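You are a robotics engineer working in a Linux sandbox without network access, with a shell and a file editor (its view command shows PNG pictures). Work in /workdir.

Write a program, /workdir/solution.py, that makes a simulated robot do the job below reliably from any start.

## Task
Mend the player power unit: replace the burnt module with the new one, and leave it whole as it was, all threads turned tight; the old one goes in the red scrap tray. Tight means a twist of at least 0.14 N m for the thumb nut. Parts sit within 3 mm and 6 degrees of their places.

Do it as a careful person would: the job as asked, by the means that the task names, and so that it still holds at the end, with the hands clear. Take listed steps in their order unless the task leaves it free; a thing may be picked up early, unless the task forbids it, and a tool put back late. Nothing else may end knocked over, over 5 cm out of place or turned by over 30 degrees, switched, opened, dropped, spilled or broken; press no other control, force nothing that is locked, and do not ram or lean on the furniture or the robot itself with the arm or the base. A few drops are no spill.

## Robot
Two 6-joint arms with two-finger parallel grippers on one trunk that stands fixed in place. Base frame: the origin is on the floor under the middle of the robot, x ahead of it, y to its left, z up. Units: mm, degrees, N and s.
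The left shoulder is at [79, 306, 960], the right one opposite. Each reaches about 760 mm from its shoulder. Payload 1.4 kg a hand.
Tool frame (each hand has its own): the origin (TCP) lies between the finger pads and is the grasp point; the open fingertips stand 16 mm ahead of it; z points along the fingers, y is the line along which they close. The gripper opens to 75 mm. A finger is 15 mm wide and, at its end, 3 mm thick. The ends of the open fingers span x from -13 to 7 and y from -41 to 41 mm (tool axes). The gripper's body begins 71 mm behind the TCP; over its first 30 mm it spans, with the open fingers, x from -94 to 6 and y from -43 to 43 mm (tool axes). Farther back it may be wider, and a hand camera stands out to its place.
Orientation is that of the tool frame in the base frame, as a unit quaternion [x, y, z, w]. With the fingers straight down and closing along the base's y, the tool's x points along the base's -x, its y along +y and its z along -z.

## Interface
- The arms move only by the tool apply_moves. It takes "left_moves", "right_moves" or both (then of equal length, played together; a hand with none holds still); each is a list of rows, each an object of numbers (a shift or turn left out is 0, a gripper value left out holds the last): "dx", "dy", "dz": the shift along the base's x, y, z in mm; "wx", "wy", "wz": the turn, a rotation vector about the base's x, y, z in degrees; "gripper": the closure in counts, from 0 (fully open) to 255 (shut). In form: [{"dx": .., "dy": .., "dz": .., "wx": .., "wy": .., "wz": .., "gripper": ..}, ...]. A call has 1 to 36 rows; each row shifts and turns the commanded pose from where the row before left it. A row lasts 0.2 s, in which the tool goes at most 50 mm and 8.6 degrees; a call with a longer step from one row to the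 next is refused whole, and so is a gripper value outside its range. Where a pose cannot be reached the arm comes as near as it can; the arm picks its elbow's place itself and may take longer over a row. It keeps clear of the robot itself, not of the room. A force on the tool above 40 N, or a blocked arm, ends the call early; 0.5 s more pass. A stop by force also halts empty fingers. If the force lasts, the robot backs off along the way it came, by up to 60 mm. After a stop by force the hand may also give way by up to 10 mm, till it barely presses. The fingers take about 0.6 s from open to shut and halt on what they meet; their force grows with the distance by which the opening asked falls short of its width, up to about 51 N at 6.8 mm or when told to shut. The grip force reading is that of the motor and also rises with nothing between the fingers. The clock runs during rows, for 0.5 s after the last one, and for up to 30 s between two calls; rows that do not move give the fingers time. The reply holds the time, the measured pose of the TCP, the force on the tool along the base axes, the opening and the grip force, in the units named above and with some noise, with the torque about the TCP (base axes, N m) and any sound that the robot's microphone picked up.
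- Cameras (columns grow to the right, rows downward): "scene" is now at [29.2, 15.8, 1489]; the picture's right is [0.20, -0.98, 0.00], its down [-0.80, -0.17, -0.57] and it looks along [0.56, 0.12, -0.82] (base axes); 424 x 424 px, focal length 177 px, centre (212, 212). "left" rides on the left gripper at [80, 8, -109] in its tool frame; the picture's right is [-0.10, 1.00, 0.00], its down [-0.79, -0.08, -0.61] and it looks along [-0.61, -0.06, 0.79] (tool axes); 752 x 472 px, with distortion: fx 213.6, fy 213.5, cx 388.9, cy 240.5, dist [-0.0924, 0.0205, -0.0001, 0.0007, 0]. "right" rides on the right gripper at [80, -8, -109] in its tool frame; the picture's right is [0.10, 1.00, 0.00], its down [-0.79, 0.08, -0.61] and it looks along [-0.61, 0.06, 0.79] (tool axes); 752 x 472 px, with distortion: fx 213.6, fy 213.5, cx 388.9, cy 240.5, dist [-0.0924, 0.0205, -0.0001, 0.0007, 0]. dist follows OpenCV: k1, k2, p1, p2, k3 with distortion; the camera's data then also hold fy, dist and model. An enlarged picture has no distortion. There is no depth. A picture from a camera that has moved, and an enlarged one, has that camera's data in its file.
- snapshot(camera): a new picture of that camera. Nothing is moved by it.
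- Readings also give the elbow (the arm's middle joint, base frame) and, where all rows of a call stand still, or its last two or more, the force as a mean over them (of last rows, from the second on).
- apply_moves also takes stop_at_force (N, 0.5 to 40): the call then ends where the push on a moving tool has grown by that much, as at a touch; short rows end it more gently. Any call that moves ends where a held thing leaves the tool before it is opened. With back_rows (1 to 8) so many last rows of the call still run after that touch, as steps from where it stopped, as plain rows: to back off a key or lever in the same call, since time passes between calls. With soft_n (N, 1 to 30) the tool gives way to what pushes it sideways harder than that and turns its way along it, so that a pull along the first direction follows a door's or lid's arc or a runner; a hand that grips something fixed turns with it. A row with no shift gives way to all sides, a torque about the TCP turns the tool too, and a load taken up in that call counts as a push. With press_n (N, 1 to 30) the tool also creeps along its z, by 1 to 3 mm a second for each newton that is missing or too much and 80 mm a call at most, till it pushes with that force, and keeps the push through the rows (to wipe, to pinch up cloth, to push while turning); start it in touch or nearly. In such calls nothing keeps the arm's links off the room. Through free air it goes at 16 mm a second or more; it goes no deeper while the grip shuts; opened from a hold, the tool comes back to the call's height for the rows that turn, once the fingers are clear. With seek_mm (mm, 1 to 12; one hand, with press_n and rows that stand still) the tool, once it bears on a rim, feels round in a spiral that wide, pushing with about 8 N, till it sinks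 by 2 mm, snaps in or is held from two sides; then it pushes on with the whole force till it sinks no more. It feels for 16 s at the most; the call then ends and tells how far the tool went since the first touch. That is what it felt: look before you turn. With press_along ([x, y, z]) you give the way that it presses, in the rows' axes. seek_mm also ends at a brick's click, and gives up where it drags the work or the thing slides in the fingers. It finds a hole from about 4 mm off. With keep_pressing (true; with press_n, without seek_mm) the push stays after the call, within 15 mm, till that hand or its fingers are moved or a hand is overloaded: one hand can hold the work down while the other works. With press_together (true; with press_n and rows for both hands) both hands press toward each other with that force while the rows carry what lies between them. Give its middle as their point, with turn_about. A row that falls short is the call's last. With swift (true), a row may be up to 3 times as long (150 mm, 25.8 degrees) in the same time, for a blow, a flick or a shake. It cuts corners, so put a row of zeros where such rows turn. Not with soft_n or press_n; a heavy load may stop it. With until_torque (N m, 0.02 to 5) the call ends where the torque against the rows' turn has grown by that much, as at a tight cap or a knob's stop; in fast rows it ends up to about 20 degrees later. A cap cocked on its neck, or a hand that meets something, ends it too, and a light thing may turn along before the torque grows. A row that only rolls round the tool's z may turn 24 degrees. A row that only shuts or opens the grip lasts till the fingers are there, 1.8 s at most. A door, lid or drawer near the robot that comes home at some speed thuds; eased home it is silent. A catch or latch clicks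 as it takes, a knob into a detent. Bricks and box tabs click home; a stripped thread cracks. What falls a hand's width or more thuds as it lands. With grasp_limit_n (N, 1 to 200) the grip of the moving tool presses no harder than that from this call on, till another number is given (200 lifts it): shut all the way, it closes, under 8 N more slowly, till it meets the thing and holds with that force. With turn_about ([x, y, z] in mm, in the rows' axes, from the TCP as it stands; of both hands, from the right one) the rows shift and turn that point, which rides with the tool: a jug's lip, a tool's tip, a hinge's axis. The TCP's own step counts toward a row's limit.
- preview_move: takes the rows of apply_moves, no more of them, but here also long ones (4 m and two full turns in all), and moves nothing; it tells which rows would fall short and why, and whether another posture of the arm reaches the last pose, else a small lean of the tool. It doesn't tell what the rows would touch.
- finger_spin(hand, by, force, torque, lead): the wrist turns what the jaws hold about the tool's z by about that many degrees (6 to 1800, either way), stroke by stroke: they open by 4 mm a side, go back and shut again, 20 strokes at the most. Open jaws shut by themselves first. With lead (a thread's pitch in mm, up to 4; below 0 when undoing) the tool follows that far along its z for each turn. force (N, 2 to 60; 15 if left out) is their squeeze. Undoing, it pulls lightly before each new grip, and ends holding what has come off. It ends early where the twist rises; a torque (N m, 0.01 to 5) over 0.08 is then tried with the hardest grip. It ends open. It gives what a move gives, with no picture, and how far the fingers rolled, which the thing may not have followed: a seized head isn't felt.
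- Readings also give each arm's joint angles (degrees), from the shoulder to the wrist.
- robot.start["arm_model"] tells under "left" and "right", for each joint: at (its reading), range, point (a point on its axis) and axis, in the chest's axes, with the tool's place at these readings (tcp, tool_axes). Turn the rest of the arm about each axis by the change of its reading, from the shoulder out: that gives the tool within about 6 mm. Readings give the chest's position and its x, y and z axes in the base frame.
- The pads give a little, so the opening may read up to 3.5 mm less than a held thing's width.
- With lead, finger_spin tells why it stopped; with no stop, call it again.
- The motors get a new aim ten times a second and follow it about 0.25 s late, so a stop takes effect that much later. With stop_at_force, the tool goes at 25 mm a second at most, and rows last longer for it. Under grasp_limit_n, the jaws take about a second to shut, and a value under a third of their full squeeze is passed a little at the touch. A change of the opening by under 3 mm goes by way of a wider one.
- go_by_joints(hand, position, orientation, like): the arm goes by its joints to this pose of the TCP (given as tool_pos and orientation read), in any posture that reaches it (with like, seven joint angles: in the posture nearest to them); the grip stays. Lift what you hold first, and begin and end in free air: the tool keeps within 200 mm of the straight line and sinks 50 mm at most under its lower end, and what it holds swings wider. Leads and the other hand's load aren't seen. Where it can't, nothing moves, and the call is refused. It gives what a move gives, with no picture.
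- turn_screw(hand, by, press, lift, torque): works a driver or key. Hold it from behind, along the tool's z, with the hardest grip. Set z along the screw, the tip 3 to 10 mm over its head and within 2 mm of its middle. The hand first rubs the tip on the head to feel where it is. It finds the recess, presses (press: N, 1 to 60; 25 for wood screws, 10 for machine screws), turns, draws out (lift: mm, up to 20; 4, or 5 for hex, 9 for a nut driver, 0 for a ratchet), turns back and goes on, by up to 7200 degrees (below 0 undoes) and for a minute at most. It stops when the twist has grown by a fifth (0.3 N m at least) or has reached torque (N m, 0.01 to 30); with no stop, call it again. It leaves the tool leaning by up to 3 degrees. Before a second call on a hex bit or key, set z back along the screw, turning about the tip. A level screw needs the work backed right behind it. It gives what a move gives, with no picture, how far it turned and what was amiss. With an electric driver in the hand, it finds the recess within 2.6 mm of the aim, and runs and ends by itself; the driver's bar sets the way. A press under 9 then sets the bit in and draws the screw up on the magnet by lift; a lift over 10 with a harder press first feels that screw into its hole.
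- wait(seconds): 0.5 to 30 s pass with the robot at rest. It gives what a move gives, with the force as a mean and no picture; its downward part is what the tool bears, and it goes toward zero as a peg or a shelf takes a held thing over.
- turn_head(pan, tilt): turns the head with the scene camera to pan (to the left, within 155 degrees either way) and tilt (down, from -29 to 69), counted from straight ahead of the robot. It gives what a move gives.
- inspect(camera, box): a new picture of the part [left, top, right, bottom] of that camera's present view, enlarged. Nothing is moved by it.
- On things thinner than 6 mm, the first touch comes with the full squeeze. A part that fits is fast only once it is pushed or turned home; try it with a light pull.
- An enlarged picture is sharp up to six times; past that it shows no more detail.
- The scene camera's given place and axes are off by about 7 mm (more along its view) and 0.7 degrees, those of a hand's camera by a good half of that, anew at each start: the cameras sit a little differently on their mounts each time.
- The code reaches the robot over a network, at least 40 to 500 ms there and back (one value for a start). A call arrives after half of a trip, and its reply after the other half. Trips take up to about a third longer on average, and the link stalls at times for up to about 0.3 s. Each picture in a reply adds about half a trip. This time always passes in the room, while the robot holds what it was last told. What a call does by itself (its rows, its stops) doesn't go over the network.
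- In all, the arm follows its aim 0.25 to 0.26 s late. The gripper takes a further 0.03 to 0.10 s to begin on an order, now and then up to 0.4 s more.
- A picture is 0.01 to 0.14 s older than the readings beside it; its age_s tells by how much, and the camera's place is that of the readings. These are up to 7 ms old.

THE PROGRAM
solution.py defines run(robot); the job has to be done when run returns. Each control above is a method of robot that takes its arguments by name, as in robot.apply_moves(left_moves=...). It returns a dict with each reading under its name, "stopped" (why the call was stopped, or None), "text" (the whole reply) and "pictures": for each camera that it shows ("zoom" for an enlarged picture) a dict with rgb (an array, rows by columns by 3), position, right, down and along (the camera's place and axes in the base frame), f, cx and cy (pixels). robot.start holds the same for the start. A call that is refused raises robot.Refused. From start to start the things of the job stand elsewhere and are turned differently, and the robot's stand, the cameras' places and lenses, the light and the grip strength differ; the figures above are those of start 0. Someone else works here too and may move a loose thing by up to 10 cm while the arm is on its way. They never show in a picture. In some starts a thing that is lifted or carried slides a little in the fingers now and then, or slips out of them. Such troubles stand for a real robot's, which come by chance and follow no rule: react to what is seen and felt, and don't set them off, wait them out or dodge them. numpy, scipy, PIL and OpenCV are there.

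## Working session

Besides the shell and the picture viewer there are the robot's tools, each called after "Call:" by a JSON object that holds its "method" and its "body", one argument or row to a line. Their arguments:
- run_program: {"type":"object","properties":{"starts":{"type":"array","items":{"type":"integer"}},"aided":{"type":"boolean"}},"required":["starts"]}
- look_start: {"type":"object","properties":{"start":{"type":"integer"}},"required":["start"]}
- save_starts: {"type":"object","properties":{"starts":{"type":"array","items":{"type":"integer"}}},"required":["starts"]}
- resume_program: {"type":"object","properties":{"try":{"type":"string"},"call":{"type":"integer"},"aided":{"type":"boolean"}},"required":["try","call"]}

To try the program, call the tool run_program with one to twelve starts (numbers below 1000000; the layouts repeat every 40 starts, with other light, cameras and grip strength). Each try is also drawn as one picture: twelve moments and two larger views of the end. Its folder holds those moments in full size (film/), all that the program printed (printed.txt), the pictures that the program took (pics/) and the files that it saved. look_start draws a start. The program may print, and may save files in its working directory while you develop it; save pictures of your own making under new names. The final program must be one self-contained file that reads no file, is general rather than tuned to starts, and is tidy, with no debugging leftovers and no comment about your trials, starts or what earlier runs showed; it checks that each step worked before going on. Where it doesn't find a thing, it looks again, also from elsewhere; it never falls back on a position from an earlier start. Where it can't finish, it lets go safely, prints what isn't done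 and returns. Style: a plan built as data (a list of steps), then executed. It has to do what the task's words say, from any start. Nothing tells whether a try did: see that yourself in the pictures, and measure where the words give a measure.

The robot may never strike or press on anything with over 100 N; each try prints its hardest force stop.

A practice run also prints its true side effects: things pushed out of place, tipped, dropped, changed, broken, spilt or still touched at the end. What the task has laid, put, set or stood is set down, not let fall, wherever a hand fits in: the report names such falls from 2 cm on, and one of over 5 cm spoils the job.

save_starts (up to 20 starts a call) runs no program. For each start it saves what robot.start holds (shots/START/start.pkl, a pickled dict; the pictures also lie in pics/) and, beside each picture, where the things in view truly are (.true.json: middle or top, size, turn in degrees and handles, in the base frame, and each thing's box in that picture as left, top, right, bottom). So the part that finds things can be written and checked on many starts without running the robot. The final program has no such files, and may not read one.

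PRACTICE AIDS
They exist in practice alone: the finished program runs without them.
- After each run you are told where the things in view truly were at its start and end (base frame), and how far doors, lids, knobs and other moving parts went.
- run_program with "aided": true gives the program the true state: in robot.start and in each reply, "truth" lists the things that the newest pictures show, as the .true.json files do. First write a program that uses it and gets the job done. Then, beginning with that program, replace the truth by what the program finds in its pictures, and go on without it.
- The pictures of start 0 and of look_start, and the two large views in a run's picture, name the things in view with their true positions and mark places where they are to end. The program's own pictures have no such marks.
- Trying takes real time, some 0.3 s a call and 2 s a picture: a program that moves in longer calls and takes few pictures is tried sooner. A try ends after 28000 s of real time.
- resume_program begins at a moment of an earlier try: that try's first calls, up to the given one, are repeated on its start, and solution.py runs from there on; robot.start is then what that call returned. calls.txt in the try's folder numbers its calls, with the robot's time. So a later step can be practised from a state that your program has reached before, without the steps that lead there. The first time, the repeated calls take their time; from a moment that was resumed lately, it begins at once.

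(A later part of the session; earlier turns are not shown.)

```bash
cd /workdir; cat src/40_world.py src/50_arm.py src/60_bench.py
```

```text
# ---------------------------------------------------------------- what is known about the robot and the bench

class World:
    """A Kalman filter over the robot's errors, the bench's height and the unit's place."""

    JOINTS = {"left": slice(0, 6), "right": slice(6, 12)}
    MOUNT = {"left": slice(12, 18), "right": slice(18, 24), "scene": slice(24, 30)}
    UNIT, BENCH = slice(30, 33), 33

    def __init__(self, start):
        self.state = np.zeros(34)
        self.state[self.BENCH] = BENCH_HEIGHT
        self.spread = np.diag(np.r_[[2.0] * 12, ([3.5] * 3 + [0.4] * 3) * 2, 5, 5, 8, [0.6] * 3, 30, 30, 10, 8] ** 2)
        self.links, self.mounts, self.last_joints = {}, {}, {}
        for hand in self.JOINTS:
            self.links[hand] = Linkage(start["arm_model"][hand], np.array(start["chest position"]))
            self.mounts[hand] = inv(read_pose(start, hand)) @ View(start["pictures"][hand], hand).given

    def bench(self, state=None):
        return flat(0, 0, (self.state if state is None else state)[self.BENCH])

    def unit(self, state=None):
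        state = self.state if state is None else state
        x, y, yaw = state[self.UNIT]
        return flat(x, y, state[self.BENCH], yaw)

    def tool(self, hand, joints, state=None):
        return self.links[hand].forward(joints + (self.state if state is None else state)[self.JOINTS[hand]])

    def joints_in(self, view):
        return self.links[view.camera].inverse(view.given @ inv(self.mounts[view.camera]))

    def camera(self, view, state=None):
        state = self.state if state is None else state
        place = view.given
        if view.camera != "scene":
            place = self.tool(view.camera, self.joints_in(view), state) @ self.mounts[view.camera]
        return place @ untwist(state[self.MOUNT[view.camera]])

    def loosen(self, part, sigmas):
        index = np.arange(len(self.state))[part]
        self.spread[index, index] += np.square(sigmas)

    def note_posture(self, view):
        """The joints' errors change a little with the posture."""
        if view.camera != "scene":
            joints = self.joints_in(view)
            change = np.abs(joints - self.last_joints.get(view.camera, joints))
            self.loosen(self.JOINTS[view.camera], 0.05 + 0.002 * change[3:].max() + 0.008 * change[:3].max())
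            self.last_joints[view.camera] = joints

    def sensitivity(self, function, state):
        """Twist of a pose, in its own frame, per unit of each state."""
        back = inv(function(state))
        return np.stack([twist(back @ function(state + 0.01 * e)) / 0.01 for e in np.eye(len(state))], 1)

    def expect(self, view, parent, local, slack):
        """A thing's pose in the camera's frame and its covariance; slack is along the parent's axes."""
        def seen(state):
            return inv(self.camera(view, state)) @ parent(state) @ local
        turn = np.kron(np.eye(2), local[:3, :3].T)
        own = turn @ np.diag(np.square(slack) + 1e-4) @ turn.T
        slope = self.sensitivity(seen, self.state)
        return seen, own, slope @ self.spread @ slope.T + own

    def search(self, view, shape, parent, local, slack, blockers=()):
        """blockers: solids with their poses in the room."""
        seen, _, spread = self.expect(view, parent, local, slack)
        back = inv(self.camera(view))
        return search_shape(view, shape, seen(self.state), spread, [(solid, back @ T) for solid, T in blockers])

    def learn(self, view, fit, parent, local, slack):
        """Take a fit in; gives the thing's pose in its parent's frame."""
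        seen, own, _ = self.expect(view, parent, local, slack)
        noise = own + np.linalg.inv(fit.information + 1e-6 * np.eye(6)) + np.diag([0.1] * 3 + [0.05] * 3) ** 2
        state = self.state
        for _ in range(3):
            slope = self.sensitivity(seen, state)
            gain = self.spread @ slope.T @ np.linalg.inv(slope @ self.spread @ slope.T + noise)
            state = self.state + gain @ (twist(inv(seen(state)) @ fit.pose) + slope @ (state - self.state))
        self.state = state
        self.spread = self.spread - gain @ slope @ self.spread
        self.spread = (self.spread + self.spread.T) / 2
        return inv(parent(state)) @ self.camera(view) @ fit.pose


def read_pose(readings, hand):
    return pose(readings[hand + "_tool_pos"], Rotation.from_quat(readings[hand + "_orientation"]).as_matrix())


# ---------------------------------------------------------------- one arm

def counts(opening):
    return int(np.clip(round(255 * (1 - opening / 75)), 0, 255))


def row_between(A, B):
    values = np.r_[B[:3, 3] - A[:3, 3], rotvec(B[:3, :3] @ A[:3, :3].T)]
    return dict(zip(("dx", "dy", "dz", "wx", "wy", "wz"), map(float, values)))


class Link:
    """The calls to the robot, with its latest readings and what it has heard."""

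    def __init__(self, robot):
        self.robot, self.readings, self.heard = robot, robot.start, ""

    def call(self, name, **arguments):
        try:
            reply = getattr(self.robot, name)(**arguments)
        except self.robot.Refused as refusal:
            raise Setback(f"{name} was refused: {refusal}") from refusal
        if "left_tool_pos" in reply:
            self.readings = reply
        self.heard += "".join(line for line in reply["text"].splitlines() if line.startswith("heard"))
        return reply

    def zoom(self, camera, pixels):
        """An enlarged picture that takes in these pixels of the camera's plain view."""
        size = np.array(self.robot.start["pictures"][camera]["rgb"].shape[1::-1])
        low, high = np.clip(pixels.min(0), 0, size), np.clip(pixels.max(0), 0, size)
        extent = size * np.clip(((high - low) / size).max(), 1 / 6, 1)
        corner = np.clip((low + high - extent) / 2, 0, size - extent)
        reply = self.call("inspect", camera=camera, box=[int(round(v)) for v in (*corner, *(corner + extent))])
        return View(reply["pictures"]["zoom"], camera)


JOINT_SLACK = np.array([0.12, 0.28, 0.24, 0.22, 0.16, 0.15])    # degrees by which friction holds a joint back
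SLACK_RATE = np.array([2, 6, 2, 2, 2, 3])                       # how fast that is taken up as the joint turns


class Arm:
    """Moves are given as true poses; the filter turns them into poses as the motors read them."""

    def __init__(self, link, world, name):
        self.link, self.world, self.name, self.linkage = link, world, name, world.links[name]
        self.slack, self.lead = np.zeros((2, 6))        # how far the aim is ahead: for friction, and to push

    def reading(self, key):
        return np.array(self.link.readings[f"{self.name}_{key}"], float)

    def joints(self):
        return self.linkage.inverse(read_pose(self.link.readings, self.name))

    def tool(self):
        return self.world.tool(self.name, self.joints())

    def opening(self):
        return float(self.reading("opening"))

    def joints_for(self, T):
        return self.linkage.inverse(T) - self.world.state[World.JOINTS[self.name]]

    def margin(self, T):
        return self.linkage.margin(self.joints_for(T))

    def heading(self, point):
        """The direction in which the arm points to reach this point."""
        x, y = np.asarray(point)[:2] - self.linkage.base[:2]
        return np.degrees(np.arctan2(y, x))

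    def body(self, T, opening):
        """Balls (x, y, z, radius) that stand for the hand and the forearm at a tool pose."""
        hand = hand_points(round(opening))
        elbow, wrist, knuckle = self.linkage.joints_at(self.linkage.inverse(T))
        links = np.r_[np.linspace(elbow, wrist, 8), [knuckle]]
        return np.r_[np.c_[apply(T, hand[:, :3]), hand[:, 3]], np.c_[links, np.full(len(links), 38)]]

    def follow(self, path, force=(0, 0, 0), opening=None, **options):
        """A row for each item of the path: a pose to pass, or an opening that the fingers go to.

        The aim ends so far ahead that the tool pushes with force. Raises Setback at an early stop.
        """
        q = self.joints()
        aim, rows, lead = self.linkage.forward(q + self.slack + self.lead), [], self.lead
        start, slack = q, self.slack / 2
        for count, item in enumerate(path, 1):
            if np.isscalar(item):
                rows.append({"gripper": counts(item)})
                continue
            before, q = q, self.joints_for(item)
            self.slack = slack = np.clip(slack + SLACK_RATE * (q - before), -JOINT_SLACK, JOINT_SLACK)
            self.lead = lead + (self.linkage.give(q, force) - lead) * count / len(path)
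            last, aim = aim, self.linkage.forward(q + self.slack + self.lead)
            rows.append(row_between(last, aim))
        if opening is not None:
            rows[0]["gripper"] = counts(opening)
        for first in range(0, len(rows), 36):
            self.call("apply_moves", **{self.name + "_moves": rows[first:first + 36]}, **options)
        if np.abs(q - start).max() < 3 and not any(force):
            self.slack = np.clip(self.slack + 0.7 * (q - self.joints()), -1.3 * JOINT_SLACK, 1.3 * JOINT_SLACK)

    def call(self, name, **arguments):
        reply = self.link.call(name, **arguments)
        if reply["stopped"]:
            self.slack, self.lead = np.zeros((2, 6))
            raise Setback(f"the {self.name} arm {reply['stopped']}")
        return reply

    def grip(self, opening):
        self.follow([opening])
        return self.opening()

    def line(self, T, step=12.0, rows=1, **options):
        start = self.tool()
        length, angle = apart(start, T)
        count = max(rows, int(length / step) + 1, int(angle / 5) + 1)
        self.follow([blend(start, T, (i + 1) / count) for i in range(count)], **options)

    def shift(self, dx=0.0, dy=0.0, dz=0.0, **options):
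        self.line(shifted(self.tool(), dx, dy, dz), **options)

    def push(self, down, **options):
        """Push straight down with this force; below zero, pull up."""
        self.line(self.tool(), rows=3, force=(0, 0, -down), **options)

    def settle(self, T, tolerance=1.2):
        """Go there, with small moves after it till the readings agree."""
        self.line(T, rows=2)
        for _ in range(3 if tolerance > 1 else 6):
            miss = T[:3, 3] - self.tool()[:3, 3]
            if norm(miss[:2]) < tolerance and abs(miss[2]) < 1.5 * tolerance:
                break
            self.line(blend(self.tool(), T, 0.85))

    def sink(self, depth):
        """Aim lower by depth; gives how much of that the tool did not go."""
        goal = shifted(self.tool(), dz=-depth)
        self.line(goal, step=3)
        return self.tool()[2, 3] - goal[2, 3]

    def sweep(self, A, B, step=50.0, turn=18.0):
        """Poses on a way that keeps within reach: the knuckle goes round the base, the wrist by its joints."""
        ends = []
        for T in (A, B):
            q = self.linkage.inverse(T)
            knuckle = self.linkage.joints_at(q)[2] - self.linkage.base
            ends.append(np.r_[q[0], np.hypot(*knuckle[:2]), knuckle[2], q[1:4].sum(), q[4:]])
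        change = np.abs(ends[1] - ends[0])
        length = norm([np.radians(change[0]) * max(ends[0][1], ends[1][1]), change[1], change[2]])
        count = int(np.ceil(max(length / step, (change[0] + change[3:].sum()) / turn, 1)))
        poses = []
        for share in np.r_[(np.arange(count) + 0.5) / count, 1]:
            heading, radius, z, pitch, yaw, roll = ends[0] + share * (ends[1] - ends[0])
            R = rot(z=heading) @ rot(y=pitch) @ rot(x=yaw) @ rot(z=roll)
            poses.append(pose(self.linkage.base + rot(z=heading) @ (radius, 0, z) + R @ self.linkage.hand, R))
        return poses

    def raised(self, T, level, inward=0.0):
        """The pose at another height, drawn toward the base by inward and as much more as the reach needs."""
        outward = rot(z=self.heading(T[:3, 3]))[:, 0]
        poses = [shifted(T, *(-outward[:2] * back), level - T[2, 3]) for back in np.arange(inward, inward + 200, 8)]
        return next((P for P in poses if self.margin(P) > 1.5), poses[0])

    def look(self, points):
        """An enlarged picture that takes in these points of the room."""
        lens = self.link.robot.start["pictures"][self.name]
        seen = apply(inv(self.tool() @ self.world.mounts[self.name]), points)
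        rays = seen[:, :2] / np.maximum(seen[:, 2:], 20)
        square = np.minimum((rays ** 2).sum(1, keepdims=True), 4)
        rays *= 1 + lens["dist"][0] * square + lens["dist"][1] * square ** 2
        view = self.link.zoom(self.name, rays * lens["f"] + (lens["cx"], lens["cy"]))
        self.world.note_posture(view)
        return view


# ---------------------------------------------------------------- the things' places, and the looks that keep them true

SEATED = (0.7, 0.7, 0.5, 1, 1, 1.5)     # how far a thing may be from its believed place: mm and degrees
LYING = (4, 4, 1.5, 2, 2, 6)
REPORTED = (8, 8, 4, 3, 3, 6)            # as another camera saw it
HELD = (2, 0.5, 2, 2, 5, 2)
GOOD_FIT = 0.6
FARTHEST = 760.0                        # nothing beyond this x can be reached
FREE_DEPTH = 240.0                      # of the strip along the bench's edge on which things may be put


def around(T, points, margin):
    """The points at a pose, each with a cube round it."""
    return (apply(T, points)[:, None] + margin * np.array(list(product((-1, 1), repeat=3)))).reshape(-1, 3)


class Workbench:
    """A thing is on the "unit", on the "bench" or in a hand ("left", "right"); its place is in that frame."""

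    def __init__(self, link):
        self.link, self.world = link, World(link.readings)
        self.arms = {name: Arm(link, self.world, name) for name in ("left", "right")}
        self.things, self.case = make_things(), case_shape()
        self.top = Solid.prism(rectangle(100, 1400, -1000, 1200), -200, -1)
        self.edge, self.leaflet, self.unit_found = 200.0, None, False

    def frame(self, thing):
        """The pose of what the thing is on, as a function of the filter's state."""
        if thing.on in self.arms:
            hand, joints = thing.on, self.arms[thing.on].joints()
            return lambda state=None: self.world.tool(hand, joints, state)
        return self.world.unit if thing.on == "unit" else self.world.bench

    def pose(self, thing):
        return self.frame(thing)() @ thing.place

    def put(self, thing, on, T=None):
        """Note what the thing is on now."""
        T = self.pose(thing) if T is None else T
        thing.on = on
        thing.place = inv(self.frame(thing)()) @ T

    def held_by(self, arm):
        return next((thing for thing in self.things.values() if thing.on == arm.name), None)

    def solids(self, *without):
        """All that stands on the bench or is held, as solids with their poses."""
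        solids = [(solid, self.pose(thing)) for thing in self.things.values() for solid in thing.solids
                  if thing.on and thing not in without and (self.unit_found or thing.on != "unit")]
        if self.unit_found and self.case not in without:
            solids += [(solid, self.world.unit()) for solid in self.case.solids]
        if self.leaflet is not None:
            solids.append((leaflet_solid(), self.world.bench() @ self.leaflet))
        return solids

    def blockers(self, *without):
        return self.solids(*without) + [(solid, arm.tool()) for arm in self.arms.values()
                                        for solid in finger_solids(arm.opening())]

    def see_fingers(self, arm):
        """Learn how the hand's camera sits on the gripper."""
        view = arm.look(around(arm.tool(), [(4, -30, 0), (4, 30, 0)], 20))

        def tool(state):
            return self.world.tool(arm.name, self.world.joints_in(view), state)
        fit = self.world.search(view, fingers_shape(arm.opening()), tool, np.eye(4), np.zeros(6))
        if fit.score < GOOD_FIT:
            raise Setback(f"the {arm.name} fingers are not made out")
        self.world.learn(view, fit, tool, np.eye(4), np.zeros(6))

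    def see_unit(self, arm):
        """Place the unit and the hand against each other, by the cover or else by the open case."""
        world, cover = self.world, self.things["cover"]
        if cover.on == "unit":
            shape, local, slack, own = cover.shape, cover.seat.place, (0.5, 0.5, 0.2, 0.2, 0.2, 0.4), (cover, self.case)
        else:
            shape, local, slack, own = self.case, np.eye(4), np.zeros(6), (self.case,)
        for doubt in ((0.5, 0.5, 0.3), (6, 6, 4), (30, 30, 12)):
            world.loosen(World.UNIT, doubt)
            view = arm.look(around(world.unit() @ local, shape.edges[::9, 0], 2 * doubt[0]))
            fit = world.search(view, shape, world.unit, local, slack, self.blockers(*own))
            if merit(fit) > GOOD_FIT:
                world.learn(view, fit, world.unit, local, slack)
                return
        self.unit_found = False
        raise Setback("the power unit does not show where it stood")

    def see(self, arm, thing, slack=None):
        """Whether the thing shows near its believed place, which is then put right."""
        if slack is None:
            slack = {"unit": SEATED, "bench": LYING if thing.seen_by == arm.name else REPORTED}.get(thing.on, HELD)
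        view, frame = arm.look(around(self.pose(thing), thing.corners, 6 + 2 * slack[0])), self.frame(thing)
        fit = self.world.search(view, thing.shape, frame, thing.place, slack, self.blockers(thing))
        if merit(fit) < GOOD_FIT:
            return False
        thing.place, thing.seen_by = self.world.learn(view, fit, frame, thing.place, slack), arm.name
        return True

    def support(self, eye, spot, thing):
        """Heights over the bench of what a thing that shows at this spot may lie on."""
        hits = [solid.crossing(apply(inv(T), eye), apply(inv(T), [spot]), 0)[0] for solid, T in self.solids(thing)]
        return {0, round((1 - min(hits + [1])) * (eye[2] - spot[2]))}

    def pick_out(self, view, thing, near=None, rises=None):
        """The pose of the thing, wherever it lies in this view, or None."""
        camera, height = self.world.camera(view), self.world.bench()[2, 3]
        bench_map, eye = BenchMap(view, camera, height), camera[:3, 3]
        spots = [spot for spot in bench_map.spots(thing.mark) if spot[0] < FARTHEST]
        spots.sort(key=lambda spot: spot[0] if near is None else norm(spot[:2] - near[:2]))
        blockers = [(solid, inv(camera) @ T) for solid, T in self.blockers(thing)]
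        twins = [self.pose(other)[:3, 3] for other in self.things.values()
                 if other is not thing and other.on and (other.size == thing.size).all()]
        found = []
        for spot in spots[:8]:
            for rise in rises or self.support(eye, spot, thing):
                fit = recognise(view, camera, bench_map, thing, spot, rise, blockers)
                T = camera @ fit.pose
                if merit(fit) > GOOD_FIT and all(norm(T[:3, 3] - twin) > 12 for twin in twins):
                    found.append((merit(fit) - 0.003 * abs(lowest(thing, T) - height - rise), T, height + rise))
        if not found:
            return None
        _, T, level = max(found, key=lambda entry: entry[0])
        lying = levelled(thing, T)
        if lying is None:
            return T
        ray = apply(lying, thing.middle) - eye
        return shifted(lying, *(ray * (level - lowest(thing, lying)) / ray[2]))

    def scene_views(self):
        """Pictures of the head camera: closer ones of the bench's left and right, then one of all of it."""
        plain = View(self.link.call("snapshot", camera="scene")["pictures"]["scene"], "scene")
        to_camera = inv(plain.given) @ self.world.bench()
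        return [self.link.zoom("scene", plain.project(apply(to_camera, np.c_[rectangle(280, 720, *span), np.zeros(4)])))
                for span in ((-20, 520), (-380, 160), (-480, 720))]

    def find_unit(self, views):
        """Place the closed unit by the head camera's pictures."""
        world, cover = self.world, self.things["cover"]
        for view in views:
            T = self.pick_out(view, cover, rises=[cover.seat.place[2, 3]])
            if T is not None:
                world.state[World.UNIT] = *T[:2, 3], yaw_of(T) % 180 - 180
                world.loosen(World.UNIT, (10, 10, 4))
                fit = world.search(view, cover.shape, world.unit, cover.seat.place, SEATED)
                world.learn(view, fit, world.unit, cover.seat.place, SEATED)
                self.unit_found = True
                return
        raise Setback("the power unit is not in sight")

    def find_fixtures(self, view):
        """The bench's edge and the leaflet."""
        x, y, z = self.world.unit()[:3, 3]
        bench_map = BenchMap(view, self.world.camera(view), z)
        self.edge = bench_map.front_edge(x - 40, y - 100, y + 250)
        corner = bench_map.paper_corner(self.edge, y - 120)
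        self.leaflet = None if corner is None else flat(*corner, 0)

    def find(self, thing, views, near=None):
        """Whether one of these pictures shows the thing; it is then taken to lie there."""
        for view in views:
            T = self.pick_out(view, thing, near)
            if T is not None:
                self.put(thing, "bench", T)
                thing.seen_by = view.camera
                return True
        return False
```

```bash
cd /workdir; cat src/70_planner.py src/80_hands.py
```

```text
# ---------------------------------------------------------------- choosing ways, grips and places

class Obstacles:
    """Convex solids with their poses, and balls (x, y, z, radius)."""

    def __init__(self, solids, balls=((0, 0, -1e3, 0),)):
        most = max(len(solid.planes) for solid, _ in solids)
        self.planes = np.stack([np.resize(solid.planes @ inv(T), (most, 4)) for solid, T in solids])
        self.balls = np.array(balls, float)

    def clearance(self, body):
        to_solids = (self.planes[..., :3] @ body[:, :3].T + self.planes[..., 3:]).max(1).min(0)
        to_balls = (distance.cdist(self.balls[:, :3], body[:, :3]) - self.balls[:, 3:]).min(0)
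        return (np.minimum(to_solids, to_balls) - body[:, 3]).min()


def outline_at(thing, T):
    return np.c_[apply(T, thing.outline), np.zeros(len(thing.outline))]


def lying_at(thing, x, y, z, R):
    """The pose with this turn whose middle is over x, y and whose lowest corner is at z."""
    middle = R @ thing.middle
    return pose((x - middle[0], y - middle[1], z - lowest(thing, pose(R=R))), R)


def lean_of(T):
    """How far the fingers lean ahead, about the line along which they close."""
    return np.degrees(np.arctan2(-T[2, 0], -T[2, 2]))


def hand_yaw(T):
    return np.degrees(np.arctan2(-T[0, 1], T[1, 1]))


def holding_pose(arm, unit):
    """Closed fingertips on the transformer, the hand low and on its side, out of the other's way."""
    point = apply(unit, TRANSFORMER)
    return downward(*point, arm.heading(point), 62) @ flat(0, 0, -16, -90)


def both_ways(*values):
    return [0] + [value * side for value in values for side in (1, -1)]


DETOURS = ((0, 0), (50, 0), (0, 60), (50, 60), (0, 120), (100, 120))    # toward the base, and to the left
RESTS = (np.eye(3), rot(x=90), rot(x=-90))              # upright, or on either long side
Grasp = namedtuple("Grasp", "arm grip width held")      # grip: tool in the thing's frame; held: thing in the tool's


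class Planner:
    ROOM = 22.0                         # kept round the hand on its way
    SPARE = 14.0                        # by which the fingers open wider than a thing
    HOVER = 32.0

    def __init__(self, bench):
        self.bench, self.world = bench, bench.world

    def obstacles(self, arm, *without):
        other = next(other for other in self.bench.arms.values() if other is not arm)
        solids = self.bench.solids(self.bench.held_by(arm), *without) + [(self.bench.top, self.world.bench())]
        return Obstacles(solids, other.body(other.tool(), other.opening()))

    def route(self, arm, goal, opening):
        """Poses on the lowest way to the goal that leaves room, or else on the one that leaves most."""
        start, held, obstacles = arm.tool(), self.bench.held_by(arm), self.obstacles(arm)

        def room(T):
            body = arm.body(T, opening)
            return obstacles.clearance(np.r_[body, outline_at(held, T @ held.place)] if held else body)
        ends = [(T[:3, 3], room(T)) for T in (start, goal)]

        def lack(A, B):
            """By how much the room on a leg falls short; near the ends less is asked."""
            poses = arm.sweep(A, B, step=14, turn=9)
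            if min(map(arm.margin, poses)) < min(0, arm.margin(start)) - 2:
                return np.inf
            rooms = np.array([room(T) for T in poses])
            wanted = [min(self.ROOM, *(gap + 0.2 * norm(T[:3, 3] - at) - 3 for at, gap in ends)) for T in poses]
            return max(0, max(wanted - rooms)) if rooms.min() > min(0, ends[0][1]) - 3 else np.inf

        def gates(T, level):
            poses = [arm.raised(shifted(T, dy=aside), level, inward) for inward, aside in DETOURS]
            return sorted(((lack(T, gate), gate) for gate in poses), key=lambda option: option[0])[:4]

        def ways():
            for rise in (0, 20, 45, 80, 130):
                level = max(start[2, 3], goal[2, 3]) + rise
                for (first, A), (last, B) in product(gates(start, level), gates(goal, level)):
                    if max(first, last) < best[0]:
                        yield max(first, lack(A, B), last), [start, A, B, goal]
        best = np.inf, None
        for way in ways():
            best = min(best, way, key=lambda option: option[0])
            if best[0] < 1:
                break
        if best[1] is None:
            raise Setback(f"no clear way for the {arm.name} arm")
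        legs = [(A, B) for A, B in zip(best[1], best[1][1:]) if max(apart(A, B)) > 0.5]
        return [T for A, B in legs for T in arm.sweep(A, B) + [B]][:-1] or [goal]

    def fits(self, arm, T, opening, obstacles, room=1.5):
        """Whether the hand can stand at this pose and come to it from above."""
        return arm.margin(T) > 3 and all(obstacles.clearance(arm.body(shifted(T, dz=dz), opening)) > room
                                         for dz in (0, 12, self.HOVER))

    def viewpoint(self, arm, point):
        """A pose from which the hand's camera looks down on this point."""
        obstacles, heading = self.obstacles(arm), arm.heading(point)
        options = product(range(0, 200, 25), (0, 10, 20, 30), both_ways(30, 60), (110, 150, 200))
        for back, lean, turn, height in sorted(options, key=lambda o: o[0] + 2 * o[1] + abs(o[2]) + o[3]):
            T = downward(*(point + rot(z=heading) @ (-back, 0, height)), heading + turn, lean)
            if self.fits(arm, T, 50, obstacles, self.ROOM):
                return T
        raise Setback(f"the {arm.name} hand cannot get a view of the place")

    def usual_grasp(self, arm, thing, T, obstacles, room=1.5):
        """The grip with which the thing is fitted, if the hand can take it so at this pose."""
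        if tilt_of(T) > 10:
            return None
        grips = [thing.grip_pose(turn) for turn in thing.turns]
        for grip in sorted(grips, key=lambda grip: abs(wrap(hand_yaw(T @ grip) - arm.heading(T[:3, 3])))):
            if self.fits(arm, T @ grip, thing.grip.width + self.SPARE, obstacles, room):
                return Grasp(arm, grip, thing.grip.width, inv(grip))
        return None

    def grasps(self, thing, rest):
        """Grips from which the thing can be set down as rest says, the plainest first."""
        T, options = self.bench.pose(thing), []
        point = apply(T, thing.middle) + UP * (thing.size[np.abs(T[2, :3]).argmax()] / 2 - thing.grip.depth)
        for axis, side in product((1, 0), (1, -1)):
            across = side * T[:3, axis]
            if abs(across[2]) > 0.6 or abs(rest[2, axis]) > 0.5 or thing.size[axis] > 66:
                continue
            ahead = np.cross(across, UP) / norm(np.cross(across, UP))
            square = pose(point, np.c_[-ahead, across, np.cross(-ahead, across)])
            for lean in range(-30, 46, 5):
                true = square @ pose(R=rot(y=-lean)) @ PINCH
                then = lean_of(pose(R=rest) @ inv(T) @ true)
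                strain = max(then - 40, -25 - then, 0)
                for skew, tilt, lift in product(both_ways(10, 20), both_ways(6, 12), (0, 2, 4)) if strain <= 25 else ():
                    cost = abs(lean - 12) + 3 * strain + 1.2 * abs(skew) + 1.6 * abs(tilt) + 6 * lift + 4 * (axis == 0)
                    options.append((cost, true, rot(z=skew) @ rot(*(tilt * ahead)), lift, thing.size[axis]))
        obstacles = {arm: self.obstacles(arm, thing) for arm in self.bench.arms.values()}
        options.sort(key=lambda option: option[0])
        for room, (_, true, R, lift, width) in product((1.5, -1), options):
            tool = shifted(turned(true, R, point), dz=lift)
            for arm in obstacles:
                if self.fits(arm, tool, min(width + self.SPARE, 75), obstacles[arm], room):
                    yield Grasp(arm, inv(T) @ tool, width, inv(shifted(true, dz=lift)) @ T)

    def free_cells(self, near):
        """Points of the strip along the bench's edge, the nearest first."""
        right = -150 if self.bench.leaflet is None else self.bench.leaflet[1, 3] + 60
        cells = np.mgrid[self.bench.edge + 30:self.bench.edge + FREE_DEPTH:18, right:640:18].reshape(2, -1).T
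        return cells[np.argsort(np.linalg.norm(cells - near, axis=1))]

    def spots(self, arm, thing, rest, cells, level=0.0, room=16.0):
        """Ways to set the held thing down, as its pose at rest and the tool's; from a small slant it rights itself."""
        held, width = thing.place, thing.width
        obstacles, others = self.obstacles(arm, thing), Obstacles(self.bench.solids(thing))
        z, edge = self.world.bench()[2, 3] + level, self.bench.edge
        plain = pose(R=rest) @ inv(held)
        tips = [tip for tip in both_ways(10, 20) if -33 < lean_of(plain) + tip < 50 and abs(plain[2, 1]) < 0.35]
        cells = [(x, y) for x, y in cells if others.clearance(np.array([(x, y, z + 8, 0)])) > 6]
        for tip, (x, y) in product(tips, cells):
            for turn in both_ways(20, 40, 60, 80, 100):
                R = rot(z=arm.heading((x, y)) + turn - hand_yaw(plain))
                tool = lying_at(thing, x, y, z, R @ rot(*(-tip * plain[:3, 1])) @ rest) @ inv(held)
                if arm.margin(tool) < 4:
                    continue
                T = lying_at(thing, x, y, z, R @ rest)
                outline = outline_at(thing, shifted(T, dz=level and room))
                inside = level or edge + 18 < outline[:, 0].min() and outline[:, 0].max() < edge + FREE_DEPTH + 10
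                if inside and others.clearance(outline) >= room - 0.1 and self.fits(arm, tool, width + self.SPARE, obstacles):
                    yield T, tool

    def parking(self, arm, thing, taker, near):
        """The tool's pose that stands the thing where the taker's usual grip can get it, or None."""
        obstacles = Obstacles(self.bench.solids(thing) + [(self.bench.top, self.world.bench())])
        cells = [cell for cell in self.free_cells(near) if norm(cell - taker.linkage.base[:2]) < 540]
        return next((tool for room in (24, 12) for T, tool in self.spots(arm, thing, np.eye(3), cells, room=room)
                     if all(self.usual_grasp(taker, thing, T @ flat(dx, 0, 0, yaw), obstacles, 2.5)
                            for dx, yaw in ((0, 0), (5, 8), (-5, -8)))), None)

    def halfway(self, arm, thing, taker):
        """The tool's pose that lays the thing as near to the taker as it can, upright or else on its side, or None."""
        cells = self.free_cells(taker.linkage.base[:2] + (380, 0))
        return next((tool for rest in RESTS for _, tool in self.spots(arm, thing, rest, cells)), None)

    def tray_spot(self, arm, thing):
        """The tool's pose that lays the held thing on the tray's floor, or None."""
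        tray = self.bench.pose(self.bench.things["tray"])
        cells = apply(tray, sorted(product(both_ways(8, 16), both_ways(8, 16), [0]), key=norm))[:, :2]
        return next((tool for rest in RESTS for _, tool in self.spots(arm, thing, rest, cells, TRAY_FLOOR, 6)), None)

    def slide(self, goal):
        """Poses through which the closed unit can be slid to the goal without touching anything, or None."""
        start, cover, arm = self.world.unit(), self.bench.things["cover"], self.bench.arms["left"]
        parts = [thing for thing in self.bench.things.values() if thing.on == "unit"]
        others, obstacles = Obstacles(self.bench.solids(self.bench.case, *parts)), self.obstacles(arm, self.bench.case, *parts)

        def room(T):
            return others.clearance(outline_at(cover, T))
        wanted = min(14, room(start) - 2, room(goal) - 2)
        for via in (blend(start, goal, 0.5), pose(goal[:3, 3], start[:3, :3]), pose(start[:3, 3], goal[:3, :3]),
                    shifted(start, dy=50), shifted(goal, dy=50), shifted(blend(start, goal, 0.5), dy=90)):
            way = [blend(A, B, share) for A, B in ((start, via), (via, goal)) for share in np.linspace(0, 1, 9)]
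            if all(room(T) > wanted and apply(T, cover.corners)[:, 0].min() > self.bench.edge - 25
                   and self.fits(arm, T @ cover.seat.place @ self.knob_grip(start, goal), 44, obstacles) for T in way):
                return [via, goal]
        return None

    def knob_grip(self, *units):
        """The grip on the cover's knob with the least lean that reaches the unit at all these poses."""
        cover, arm = self.bench.things["cover"], self.bench.arms["left"]
        grips = [cover.grip_pose(lean=lean) for lean in (15, 20, 25, 30, 35)]
        return next((grip for grip in grips if all(arm.margin(T @ cover.seat.place @ grip) > 6 for T in units)), grips[-1])

    def working_place(self):
        """A way for the unit to a place where the left hand stands upright over both nuts and the right can hold it."""
        unit, (left, right), things = self.world.unit(), self.bench.arms.values(), self.bench.things
        parts = [thing for thing in things.values() if thing.on == "unit"]
        others = Obstacles(self.bench.solids(self.bench.case, *parts))
        x = np.clip(min(unit[0, 3], 440), self.bench.edge + 65, None)
        options = sorted(product(both_ways(15, 30), both_ways(15, 30, 45, 60, 80, 100), both_ways(10, 20)),
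                         key=lambda change: norm(change * np.array([1.5, 1, 2])))
        for room, (dx, dy, turn) in product((30, 14, 4), options):
            T = flat(x + dx, 225 + dy, unit[2, 3], turn - 95)
            nuts = [apply(T, (stud, 0, 70)) for stud in STUDS]
            if (self.bench.edge + 55 < T[0, 3] < self.bench.edge + FREE_DEPTH - 50
                    and all(left.margin(downward(*nut, left.heading(nut) + yaw)) > 3 for nut in nuts for yaw in (-100, 0, 100))
                    and right.margin(holding_pose(right, T)) > 3 and others.clearance(outline_at(things["cover"], T)) > room
                    and others.clearance(right.body(holding_pose(right, T), 0)) > 6):
                way = self.slide(T)
                if way:
                    return way
        raise Setback("there is no room to work on the power unit")


# ---------------------------------------------------------------- handling things

REST = {"left": downward(240, 430, 985, 35, 10), "right": downward(200, -350, 985, -12, 10)}
SQUEEZE = 7.0                           # the fingers are told to shut this much tighter than a thing is wide


class Hands:
    """Looking for things, taking them and setting them down."""

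    def __init__(self, robot):
        self.link = Link(robot)
        self.bench = Workbench(self.link)
        self.planner, self.world, self.things = Planner(self.bench), self.bench.world, self.bench.things
        self.left, self.right = self.bench.arms.values()
        self.holding = False            # the right hand holds the unit down

    def travel(self, arm, goal, opening=None):
        way = self.planner.route(arm, goal, arm.opening() if opening is None else opening)
        arm.follow(way, opening=opening, swift=True)

    def stand_back(self, arm):
        if arm is self.right and self.holding:
            self.holding = False
            arm.push(0)
            arm.shift(dz=50)
        if apart(arm.tool(), REST[arm.name])[0] > 30:
            self.travel(arm, REST[arm.name])

    def other(self, arm):
        return self.right if arm is self.left else self.left

    def look_from_above(self, arm, point):
        """A wide picture of the bench round a point."""
        if abs(point[1]) < 200 or arm is self.right:
            self.stand_back(self.other(arm))
        self.travel(arm, self.planner.viewpoint(arm, point), None if self.bench.held_by(arm) else 50)
        return arm.look(apply(pose(point), np.c_[circle(0, 0, 140), np.zeros(20)]))

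    def nearer(self, point):
        return min(self.left, self.right, key=lambda arm: norm(point[:2] - arm.linkage.base[:2]))

    def search(self, thing, arm=None):
        """Find a loose thing from close by: where it last was, where the head camera sees it, then all along the bench."""
        bench = self.bench
        last = bench.pose(thing)[:3, 3] if thing.on else thing.last_known

        def shows_at(point):
            viewer = arm or self.nearer(point)
            point = np.r_[point[:2], self.world.bench()[2, 3]]
            if not bench.find(thing, [self.look_from_above(viewer, point)], point):
                return False
            if apart(bench.pose(thing), pose(point))[0] > 70:
                self.look_from_above(viewer, bench.pose(thing)[:3, 3])
            view = viewer.look(around(bench.pose(thing), thing.corners, 30))
            return bench.find(thing, [view], bench.pose(thing)[:3, 3]) and bench.see(viewer, thing)

        if last is not None and shows_at(last):
            return
        for each in (self.right, self.left):
            self.stand_back(each)
        if bench.find(thing, bench.scene_views(), last) and shows_at(bench.pose(thing)[:3, 3]):
            return
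        arm = None
        if not any(shows_at(np.array([bench.edge + depth, y, 0])) for depth in (190, 90) for y in range(-200, 560, 150)):
            raise Setback(f"the {thing.name} is not to be found")

    def lose(self, thing, why):
        thing.last_known, thing.on = self.bench.pose(thing)[:3, 3], None
        raise Setback(f"the {thing.name} {why}")

    def close_in(self, arm, thing, grip, width):
        """Bring the open fingers round a thing, looking on the way down."""
        bench = self.bench

        def aim(height):
            return shifted(bench.pose(thing) @ grip, dz=height)
        planned = aim(0)
        self.travel(arm, aim(Planner.HOVER), min(width + Planner.SPARE, 75))
        for height in (12, 0):
            if thing.on == "unit":
                bench.see_unit(arm)
            elif not bench.see(arm, thing) and height > 10:
                self.lose(thing, "does not show where it lay")
            if np.greater(apart(planned, aim(0)), (18, 14)).any():
                raise Setback(f"the {thing.name} is not where it was taken to be")
            arm.settle(aim(height), 2 if height > 10 else 1.2)

    def shut_on(self, arm, thing, width):
        if not width - 4.5 < arm.grip(width - SQUEEZE) < width + 2.5:
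            raise Setback(f"the fingers closed to {arm.opening():.1f} mm on the {thing.name}, which is {width:.0f} wide")

    def check_held(self, arm, thing):
        """Look at the thing in the fingers."""
        if not (self.bench.see(arm, thing) or self.bench.see(arm, thing, np.multiply(HELD, 3))):
            raise Setback(f"the {thing.name} does not show in the fingers")

    def pick(self, thing, grasp):
        arm, grip, width, held = grasp
        self.close_in(arm, thing, grip, width)
        self.shut_on(arm, thing, width)
        thing.on, thing.place, thing.width = arm.name, held, width
        arm.shift(dz=16)
        self.check_held(arm, thing)

    def set_down(self, arm, thing, tool):
        """Lower the held thing till it is borne, and let go."""
        self.travel(arm, shifted(tool, dz=18))
        before = thing.place
        self.check_held(arm, thing)
        if np.greater(apart(before, thing.place), (6, 10)).any():
            raise Setback(f"the {thing.name} has moved in the fingers")
        arm.line(shifted(tool @ before @ inv(thing.place), dz=5))
        borne = next((short for short in (arm.sink(7) for _ in range(5)) if short > 3), None)
        if borne is None:
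            raise Setback(f"nothing bears the {thing.name}")
        arm.shift(dz=borne - 2)
        self.let_go(arm, thing, "bench")

    def let_go(self, arm, thing, on):
        self.bench.put(thing, on)
        arm.grip(min(thing.width + Planner.SPARE, 75))
        arm.shift(dz=Planner.HOVER + 4)

    def lay_down(self, arm, thing, tool):
        """Set the held thing down, if a spot was found for it, and look how it lies."""
        if tool is None:
            raise Setback(f"there is no free spot for the {thing.name}")
        self.set_down(arm, thing, tool)
        if not self.bench.see(arm, thing):
            self.search(thing, arm)

    def hand_over(self, arm, thing, taker):
        """Lay the held thing where the taker gets a better grip on it."""
        x, y = self.world.unit()[:2, 3]
        tool = self.planner.parking(arm, thing, taker, (x, y + 200 if arm is taker is self.left else y - 170))
        self.lay_down(arm, thing, self.planner.halfway(arm, thing, taker) if tool is None else tool)

    def pick_up(self, thing, taker):
        """Take a thing from the bench: by the taker's usual grip if it can, else by any that brings it nearer to that."""
        if thing.on is None or thing.seen_by not in self.bench.arms:
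            self.search(thing)
        T = self.bench.pose(thing)
        self.stand_back(self.other(taker))
        grasp = self.planner.usual_grasp(taker, thing, T, self.planner.obstacles(taker, thing))
        if grasp is None:
            self.stand_back(taker)
            grasp = next((grasp for rest in RESTS for grasp in self.planner.grasps(thing, rest)), None)
        if grasp is None:
            raise Setback(f"neither hand can get at the {thing.name}")
        self.pick(thing, grasp)

    def fetch(self, thing, taker):
        """Get a thing into the taker's usual grip, by way of the bench as often as it takes."""
        for _ in range(8):
            arm = self.bench.arms.get(thing.on)
            if arm is None:
                self.pick_up(thing, taker)
            elif arm is taker and min(apart(inv(thing.place), thing.grip_pose(turn))[1] for turn in thing.turns) < 12:
                return
            else:
                self.hand_over(arm, thing, taker)
        raise Setback(f"the {thing.name} does not come into a good grip")

    def hold_unit(self):
        """The right hand's closed fingertips hold the open unit down by its transformer."""
        arm = self.right
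        if self.holding:
            return

        def aim(height):
            return shifted(holding_pose(arm, self.world.unit()), dz=height)
        self.travel(arm, arm.raised(aim(0), aim(95)[2, 3], 40), 40)
        self.bench.see_fingers(arm)
        self.bench.see_unit(arm)
        self.travel(arm, aim(40), 1)
        self.bench.see_unit(arm)
        arm.settle(aim(6), 1.2)
        self.holding = True
        if not any(arm.sink(6) > 2.5 for _ in range(3)):
            raise Setback("the right hand does not meet the transformer")
        arm.push(4)
```

```bash
cd /workdir; cat src/85_job.py src/90_run.py dev/harness.py dev/core.py solution.py
```

```text
# ---------------------------------------------------------------- the steps of the job

STROKE = 200.0                          # degrees that the wrist turns a nut at a time
PITCH = 0.8


class Job(Hands):
    """Each step reads the state that it finds, so that it can be begun again after a setback."""

    def __init__(self, robot):
        super().__init__(robot)
        self.home = None                # where the unit stood

    def survey(self):
        bench = self.bench
        for arm in (self.right, self.left):
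            self.stand_back(arm)
        self.link.call("turn_head", pan=12, tilt=55)
        views = bench.scene_views()
        bench.find_unit(views)
        bench.find_fixtures(views[-1])
        self.travel(self.left, self.planner.viewpoint(self.left, apply(self.world.unit(), (0, 0, 30))), 50)
        bench.see_fingers(self.left)
        bench.see_unit(self.left)
        bench.find_fixtures(views[-1])
        for name in ("tray", "pad", "new module"):
            bench.find(self.things[name], [views[1], views[0], views[2]])

    def slide_unit(self, way):
        """Slide the closed unit by the cover's knob, bearing part of its weight."""
        arm, cover, world = self.left, self.things["cover"], self.world
        self.close_in(arm, cover, self.planner.knob_grip(world.unit(), way[-1]), cover.grip.width)
        self.shut_on(arm, cover, cover.grip.width)
        hold = inv(world.unit()) @ arm.tool()
        try:
            arm.push(-2.5)
            for T in way:
                arm.line(T @ hold, step=10, force=(0, 0, 2.5))
            arm.push(0)
        finally:
            T = arm.tool() @ inv(hold)
            world.state[World.UNIT] = *T[:2, 3], yaw_of(T)
            world.loosen(World.UNIT, (3, 3, 2))
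        arm.grip(cover.grip.width + Planner.SPARE)
        arm.shift(dz=Planner.HOVER)
        self.bench.see_unit(arm)
        if np.greater(apart(world.unit(), way[-1]), (15, 8)).any():
            raise Setback("the power unit has not come along")

    def draw_near(self):
        if self.home is None:
            self.home = self.world.unit()
        self.slide_unit(self.planner.working_place())

    def nut_pose(self, nut, turn):
        """The tool upright round the nut, turned by that much from the middle of the wrist's range."""
        x, y, z = self.bench.pose(nut)[:3, 3]
        return flat(x, y, z, self.left.heading((x, y)) + turn) @ nut.grip_pose()

    def see_nut(self, nut):
        """How high the nut stands over its seat."""
        self.world.loosen(World.UNIT, (1.5, 1.5, 1))
        self.bench.see_unit(self.left)
        if not self.bench.see(self.left, nut, (0.5, 0.5, 2, 1, 1, 0.1)):
            raise Setback(f"the {nut.name} does not show on its stud")
        return nut.place[2, 3] - nut.seat.place[2, 3]

    def turn_nut(self, nut, strokes):
        """Strokes of the wrist; counted below zero they screw the nut on."""
        way = np.sign(strokes)
        for _ in range(abs(strokes)):
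            self.left.settle(self.nut_pose(nut, -way * STROKE / 2), 1.5)
            arc = [self.nut_pose(nut, way * turn) for turn in np.linspace(-STROKE / 2, STROKE / 2, 10)]
            self.left.follow([nut.grip.width - 2.5, *arc[1:], arc[-1], nut.grip.width + 10, *arc[-2::-1]], swift=True)
            nut.place = shifted(nut.place, dz=way * PITCH * STROKE / 360)

    def unscrew(self, name):
        nut, arm = self.things[name], self.left
        if nut.on == "unit":
            self.close_in(arm, nut, inv(self.bench.pose(nut)) @ self.nut_pose(nut, -STROKE / 2), nut.grip.width)
            self.see_nut(nut)
            for strokes in (3, 3, 3, 2, 1, 1):
                self.turn_nut(nut, strokes)
                self.see_nut(nut)
            arm.settle(self.nut_pose(nut, -STROKE / 2), 1)
            self.draw_off(nut, nut.grip.width)
        self.lay_aside(nut)

    def draw_off(self, thing, width):
        """Pull the thing straight up off the unit, no harder than it takes."""
        arm = self.left
        self.shut_on(arm, thing, width)
        held, start = inv(arm.tool()) @ self.bench.pose(thing), arm.tool()
        for pull in (2.5, 4.5, 6, 7.5, 9):
            arm.push(-pull)
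            if arm.tool()[2, 3] - start[2, 3] > 3:
                break
        else:
            raise Setback(f"the {thing.name} does not come off")
        thing.on, thing.place, thing.width = arm.name, held, width
        arm.line(shifted(start, dz=thing.seat.lift + 4), step=6)
        self.check_held(arm, thing)
        self.world.loosen(World.UNIT, (1, 1, 1))

    def lay_aside(self, thing):
        if thing.on == "left":
            x, y = self.world.unit()[:2, 3]
            near = {"cover": (x + 20, y + 330), "clamp": (x + 70, y + 160), "heat sink": (x + 70, y + 210)}
            near = near.get(thing.name, (x - 10, y + 160))
            self.lay_down(self.left, thing, self.planner.parking(self.left, thing, self.left, near))

    def free(self, thing):
        """Take a part that sits on the unit into the left hand."""
        inside = thing.name != "cover"
        if inside and not self.holding:
            self.stand_back(self.left)
            self.hold_unit()
        self.close_in(self.left, thing, thing.grip_pose(lean=25 if inside else None), thing.grip.width)
        self.draw_off(thing, thing.grip.width)

    def take_off(self, name):
        thing = self.things[name]
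        if thing.on == "unit":
            self.free(thing)
        self.lay_aside(thing)

    def in_tray(self, thing):
        return thing.on == "bench" and (np.abs(apply(inv(self.bench.pose(self.things["tray"])) @ self.bench.pose(thing),
                                                     thing.middle)) < (36, 36, 22)).all()

    def scrap(self, name):
        thing, tray = self.things[name], self.things["tray"]
        if thing.on == "unit":
            self.free(thing)
        self.stand_back(self.right)
        for _ in range(4):
            if thing.on is None:
                self.search(thing)
            if tray.on and self.in_tray(thing):
                return
            if thing.on == "bench":
                self.pick_up(thing, self.nearer(self.bench.pose(tray)[:3, 3]))
            arm = self.bench.arms[thing.on]
            self.search(tray, arm)
            tool = self.planner.tray_spot(arm, thing)
            if tool is None:
                self.hand_over(arm, thing, self.other(arm))
            else:
                self.lay_down(arm, thing, tool)
        raise Setback(f"the {thing.name} does not lie in the tray")

    def get(self, name):
        self.fetch(self.things[name], self.left)


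# ---------------------------------------------------------------- the plan

PLAN = [
    ("survey",),
    ("draw_near",),
    ("unscrew", "left nut"),
    ("unscrew", "right nut"),
    ("take_off", "cover"),
    ("take_off", "clamp"),
    ("take_off", "heat sink"),
    ("scrap", "burnt module"),
    ("get", "new module"),
]
"""runs the plan with logging, state dumps per step and resume"""
from core import *
import core, traceback, sys
LOG=open('log.txt','a',buffering=1)
def log(*a): print(*a,file=LOG)
def plain(v):
    if isinstance(v,(list,tuple)): return all(plain(x) for x in v)
    if isinstance(v,(dict,set)): return all(plain(x) for x in (v.values() if isinstance(v,dict) else v))
    return v is None or isinstance(v,(np.ndarray,np.generic,float,int,str,bool))
def objects(job):
    o=dict(job=job,bench=job.bench,world=job.world,left=job.left,right=job.right); o.update(job.things); return o
STATIC={'size','mark','grip','seat','turns','corners','middle','outline','name','mounts'}
def dump(job,f,**more): pickle.dump(dict(objs={n:{k:v for k,v in o.__dict__.items() if k not in STATIC and plain(v)} for n,o in objects(job).items()},**more),open(f,'wb'))
class Dev:
    def __init__(s,robot,resume=None):
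        s.r=Spy(robot); first=robot.start; s.step=0; s.n=0
        if first['t']>0:
            d=load(resume); s.r.start=load(d['start']); s.startfile=d['start']
        else:
            s.startfile=os.getcwd()+'/start.pkl'; pickle.dump(first,open(s.startfile,'wb'))
        s.job=job=Job(s.r)
        if first['t']>0:
            job.link.readings=first; s.step=d['step']; s.r.calls=d['calls']
            for n,o in objects(job).items(): o.__dict__.update(d['objs'].get(n,{}))
        s.patch()
    def t(s): return '%5.1f #%d'%(s.job.link.readings['t'],s.r.calls)
    def patch(s):
        job=s.job; w=job.world; b=job.bench; search,learn,call=w.search,w.learn,job.link.call
        names={id(t.shape):t.name for t in job.things.values()}; names[id(b.case)]='case'
        def search2(view,shape,parent,local,slack,blockers=()):
            t0=time.time(); f=search(view,shape,parent,local,slack,blockers); s.n+=1; nm=names.get(id(shape),'fingers')
            E=inv(w.camera(view))@parent(w.state)@local; d=twist(inv(E)@f.pose); tag='v%03d_%s'%(s.n,nm.replace(' ',''))
            log(s.t(),tag,view.camera[0],'sc %.2f n %d'%(f.score,f.count),'d',d[:3].round(1),d[3:].round(1),'%.1fs'%(time.time()-t0))
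            back=inv(w.camera(view)); cv2.imwrite(tag+'.jpg',draw(view,[(shape,f.pose,[(x,back@T) for x,T in blockers])],sc=1))
            pickle.dump(dict(png=cv2.imencode('.png',view.rgb)[1],f=view.focal,c=view.centre,given=view.given,camera=view.camera,C=w.camera(view),E=E,fit=tuple(f),U=w.unit(),blockers=[(x,back@T) for x,T in blockers],truth=s.r.truth),open(tag+'.pkl','wb'))
            return f
        w.search=search2
        po=b.pick_out
        def po2(view,thing,near=None,rises=None):
            t0=time.time(); T=po(view,thing,near,rises); s.n+=1; tag='v%03d_find_%s'%(s.n,thing.name.replace(' ',''))
            log(s.t(),tag,view.camera[0],None if T is None else (apply(T,thing.middle).round(0),'yaw %.0f tilt %.0f'%(yaw_of(T),tilt_of(T))),'%.1fs'%(time.time()-t0))
            cv2.imwrite(tag+'.jpg',draw(view,[] if T is None else [(thing.shape,inv(w.camera(view))@T)],sc=1))
            pickle.dump(dict(png=cv2.imencode('.png',view.rgb)[1],f=view.focal,c=view.centre,given=view.given,camera=view.camera,C=w.camera(view),U=w.unit(),truth=s.r.truth),open(tag+'.pkl','wb'))
            return T
        b.pick_out=po2
        def call2(name,**k):
            r=call(name,**k)
            if name in('apply_moves','finger_spin','wait'):
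                arm=job.right if 'right_moves' in k or k.get('hand')=='right' else job.left; h=arm.name; T=inv(w.unit())@arm.tool()
                fr=sys._getframe(1); st=[]
                while fr and len(st)<9:
                    if fr.f_code.co_name not in('call','follow','line','<genexpr>','call2') and 'src' in fr.f_code.co_filename: st.append(fr.f_code.co_name)
                    fr=fr.f_back
                extra=[l for l in r['text'].split('\n') if not l.startswith(('t:','left_','right_','chest','head pan','left joints','right joints','stops so','stopped in'))]
                log(s.t(),h[0],'<'.join(st[:2]),'U',(T@inv(PINCH))[:3,3].round(1),'F',r[h+'_contact_force'],'op',r[h+'_opening'],(r['stopped'] or ''),extra or '')
            return r
        job.link.call=call2
    def save(s,tag=None):
        dump(s.job,'state%s.pkl'%(s.step if tag is None else tag),step=s.step,calls=s.r.calls,start=s.startfile)
    def go(s,upto=99,tries=1):
        job=s.job
        while s.step<min(upto,len(PLAN)):
            step=PLAN[s.step]; s.save(); log('=====',s.step,step,s.t()); t0=time.time()
            try:
                if tries>1: ok=carry_out(job,step)
                else: getattr(job,step[0])(*step[1:]); ok=True
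            except Exception as e:
                ok=False; log(traceback.format_exc()); print('step',s.step,step,s.t(),repr(e)[:200])
            if not ok: s.save('_fail'); return False
            s.step+=1
        s.save(); log('===== end',s.step,s.t()); print('reached step',s.step,s.t()); return True
"""loads the program's sources, plus dev helpers"""
import glob,pickle,os,json,time
for _f in sorted(glob.glob('/workdir/src/[0-9]*.py')): exec(compile(open(_f).read(),_f,'exec'))
np.set_printoptions(suppress=True,precision=2,linewidth=170)
def load(f): return pickle.load(open(f if f.endswith('pkl') else f+'.pkl','rb'))
def keep(view,name,world=None,**more):
    cv2.imwrite(name+'.png',view.rgb[...,::-1])
    pic=dict(rgb=view.rgb,f=view.focal,cx=view.centre[0]+.5,cy=view.centre[1]+.5,position=view.given[:3,3],right=view.given[:3,0],down=view.given[:3,1],along=view.given[:3,2])
    pickle.dump(dict(pic=pic,camera=view.camera,C=None if world is None else world.camera(view),U=None if world is None else world.unit(),state=None if world is None else world.state,**more),open(name+'.pkl','wb'))
def box_points(T,x0,x1,y0,y1,z0,z1): return apply(T,[(x,y,z) for x in(x0,x1) for y in(y0,y1) for z in(z0,z1)])
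def draw(view,items,f=None,sc=1.5):
    im=cv2.resize(view.rgb[...,::-1].copy(),None,fx=sc,fy=sc,interpolation=cv2.INTER_CUBIC)
    for shape,T,*bl in items:
        e=shape.visible(T,*bl)
        for u in view.project(apply(T,e[:,0])):
            if np.abs(u).max()<5000: cv2.circle(im,tuple(int(x) for x in (u+.5)*sc),1,(0,255,0),-1)
    if view.camera!='scene': im=np.ascontiguousarray(im[::-1,::-1])
    if f: cv2.imwrite(f,im)
    return im
def sheet(ims,cols,f='/workdir/v.png',sc=1):
    h=max(i.shape[0] for i in ims); w=max(i.shape[1] for i in ims); rows=-(-len(ims)//cols); M=np.zeros((rows*h,cols*w,3),np.uint8)
    for k,i in enumerate(ims): M[k//cols*h:k//cols*h+i.shape[0],k%cols*w:k%cols*w+i.shape[1]]=i
    cv2.imwrite(f,cv2.resize(M,None,fx=sc,fy=sc,interpolation=cv2.INTER_AREA))
def rectify(view,T,z,x0,x1,y0,y1,s,grid=10):
    X,Y=np.meshgrid(np.arange(x0,x1,1/s),np.arange(y1,y0,-1/s))
    uv=view.project(apply(T,np.stack([X,Y,X*0+z],-1))).astype(np.float32)
    im=cv2.remap(view.rgb[...,::-1].copy(),uv[...,0],uv[...,1],cv2.INTER_CUBIC)
    if grid:
        for x in range(int(np.ceil(x0/grid))*grid,int(x1),grid):
            u=int(round((x-x0)*s)); im[::4,u]=(0,255,0); cv2.putText(im,str(x),(u+1,12),0,.4,(0,255,255))
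        for y in range(int(np.ceil(y0/grid))*grid+grid,int(y1),grid):
            v=int(round((y1-y)*s)); im[v,::4]=(0,255,0); cv2.putText(im,str(y),(1,v-2),0,.4,(0,255,255))
    return im
def brief(arm,tag=''):
    r=arm.link.readings; h=arm.name; T=inv(arm.world.unit())@arm.tool()
    extra=[l for l in r['text'].split('\n') if not l.startswith(('t:','left_','right_','chest','head pan','left joints','right joints','stops so','stopped in'))]
    print(tag,'t',r['t'],h[0],'U',T[:3,3],rotvec(T[:3,:3]@np.diag([-1,1,-1])).round(1),'F',r[h+'_contact_force'],'M',r[h+'_ft_torque'],'op',r[h+'_opening'],r[h+'_gripper_force'],(r['stopped'] or '')[:70],extra or '')
def tell(truth,*names):
    for t in truth or []:
        if any(n in t['name'] for n in names): print('   ',t['name'],t.get('centre'),t.get('yaw'),t.get('tilt'),t.get('foot_top_z'),{k:v for k,v in t.items() if k not in('name','centre','size','yaw','tilt','foot_top_z','box')} or '')
class Spy:
    """keeps the newest truth"""
    def __init__(s,robot): s._r=robot; s.start=robot.start; s.Refused=robot.Refused; s.truth=robot.start.get('truth'); s.calls=0
    def __getattr__(s,n):
        f=getattr(s._r,n)
        def g(**k):
            r=f(**k); s.calls+=1
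            if r.get('truth'): s.truth=r['truth']
            return r
        return g
import sys; sys.path.insert(0,'/workdir/dev')
from harness import *
def run(robot):
    Dev(robot).go()
```

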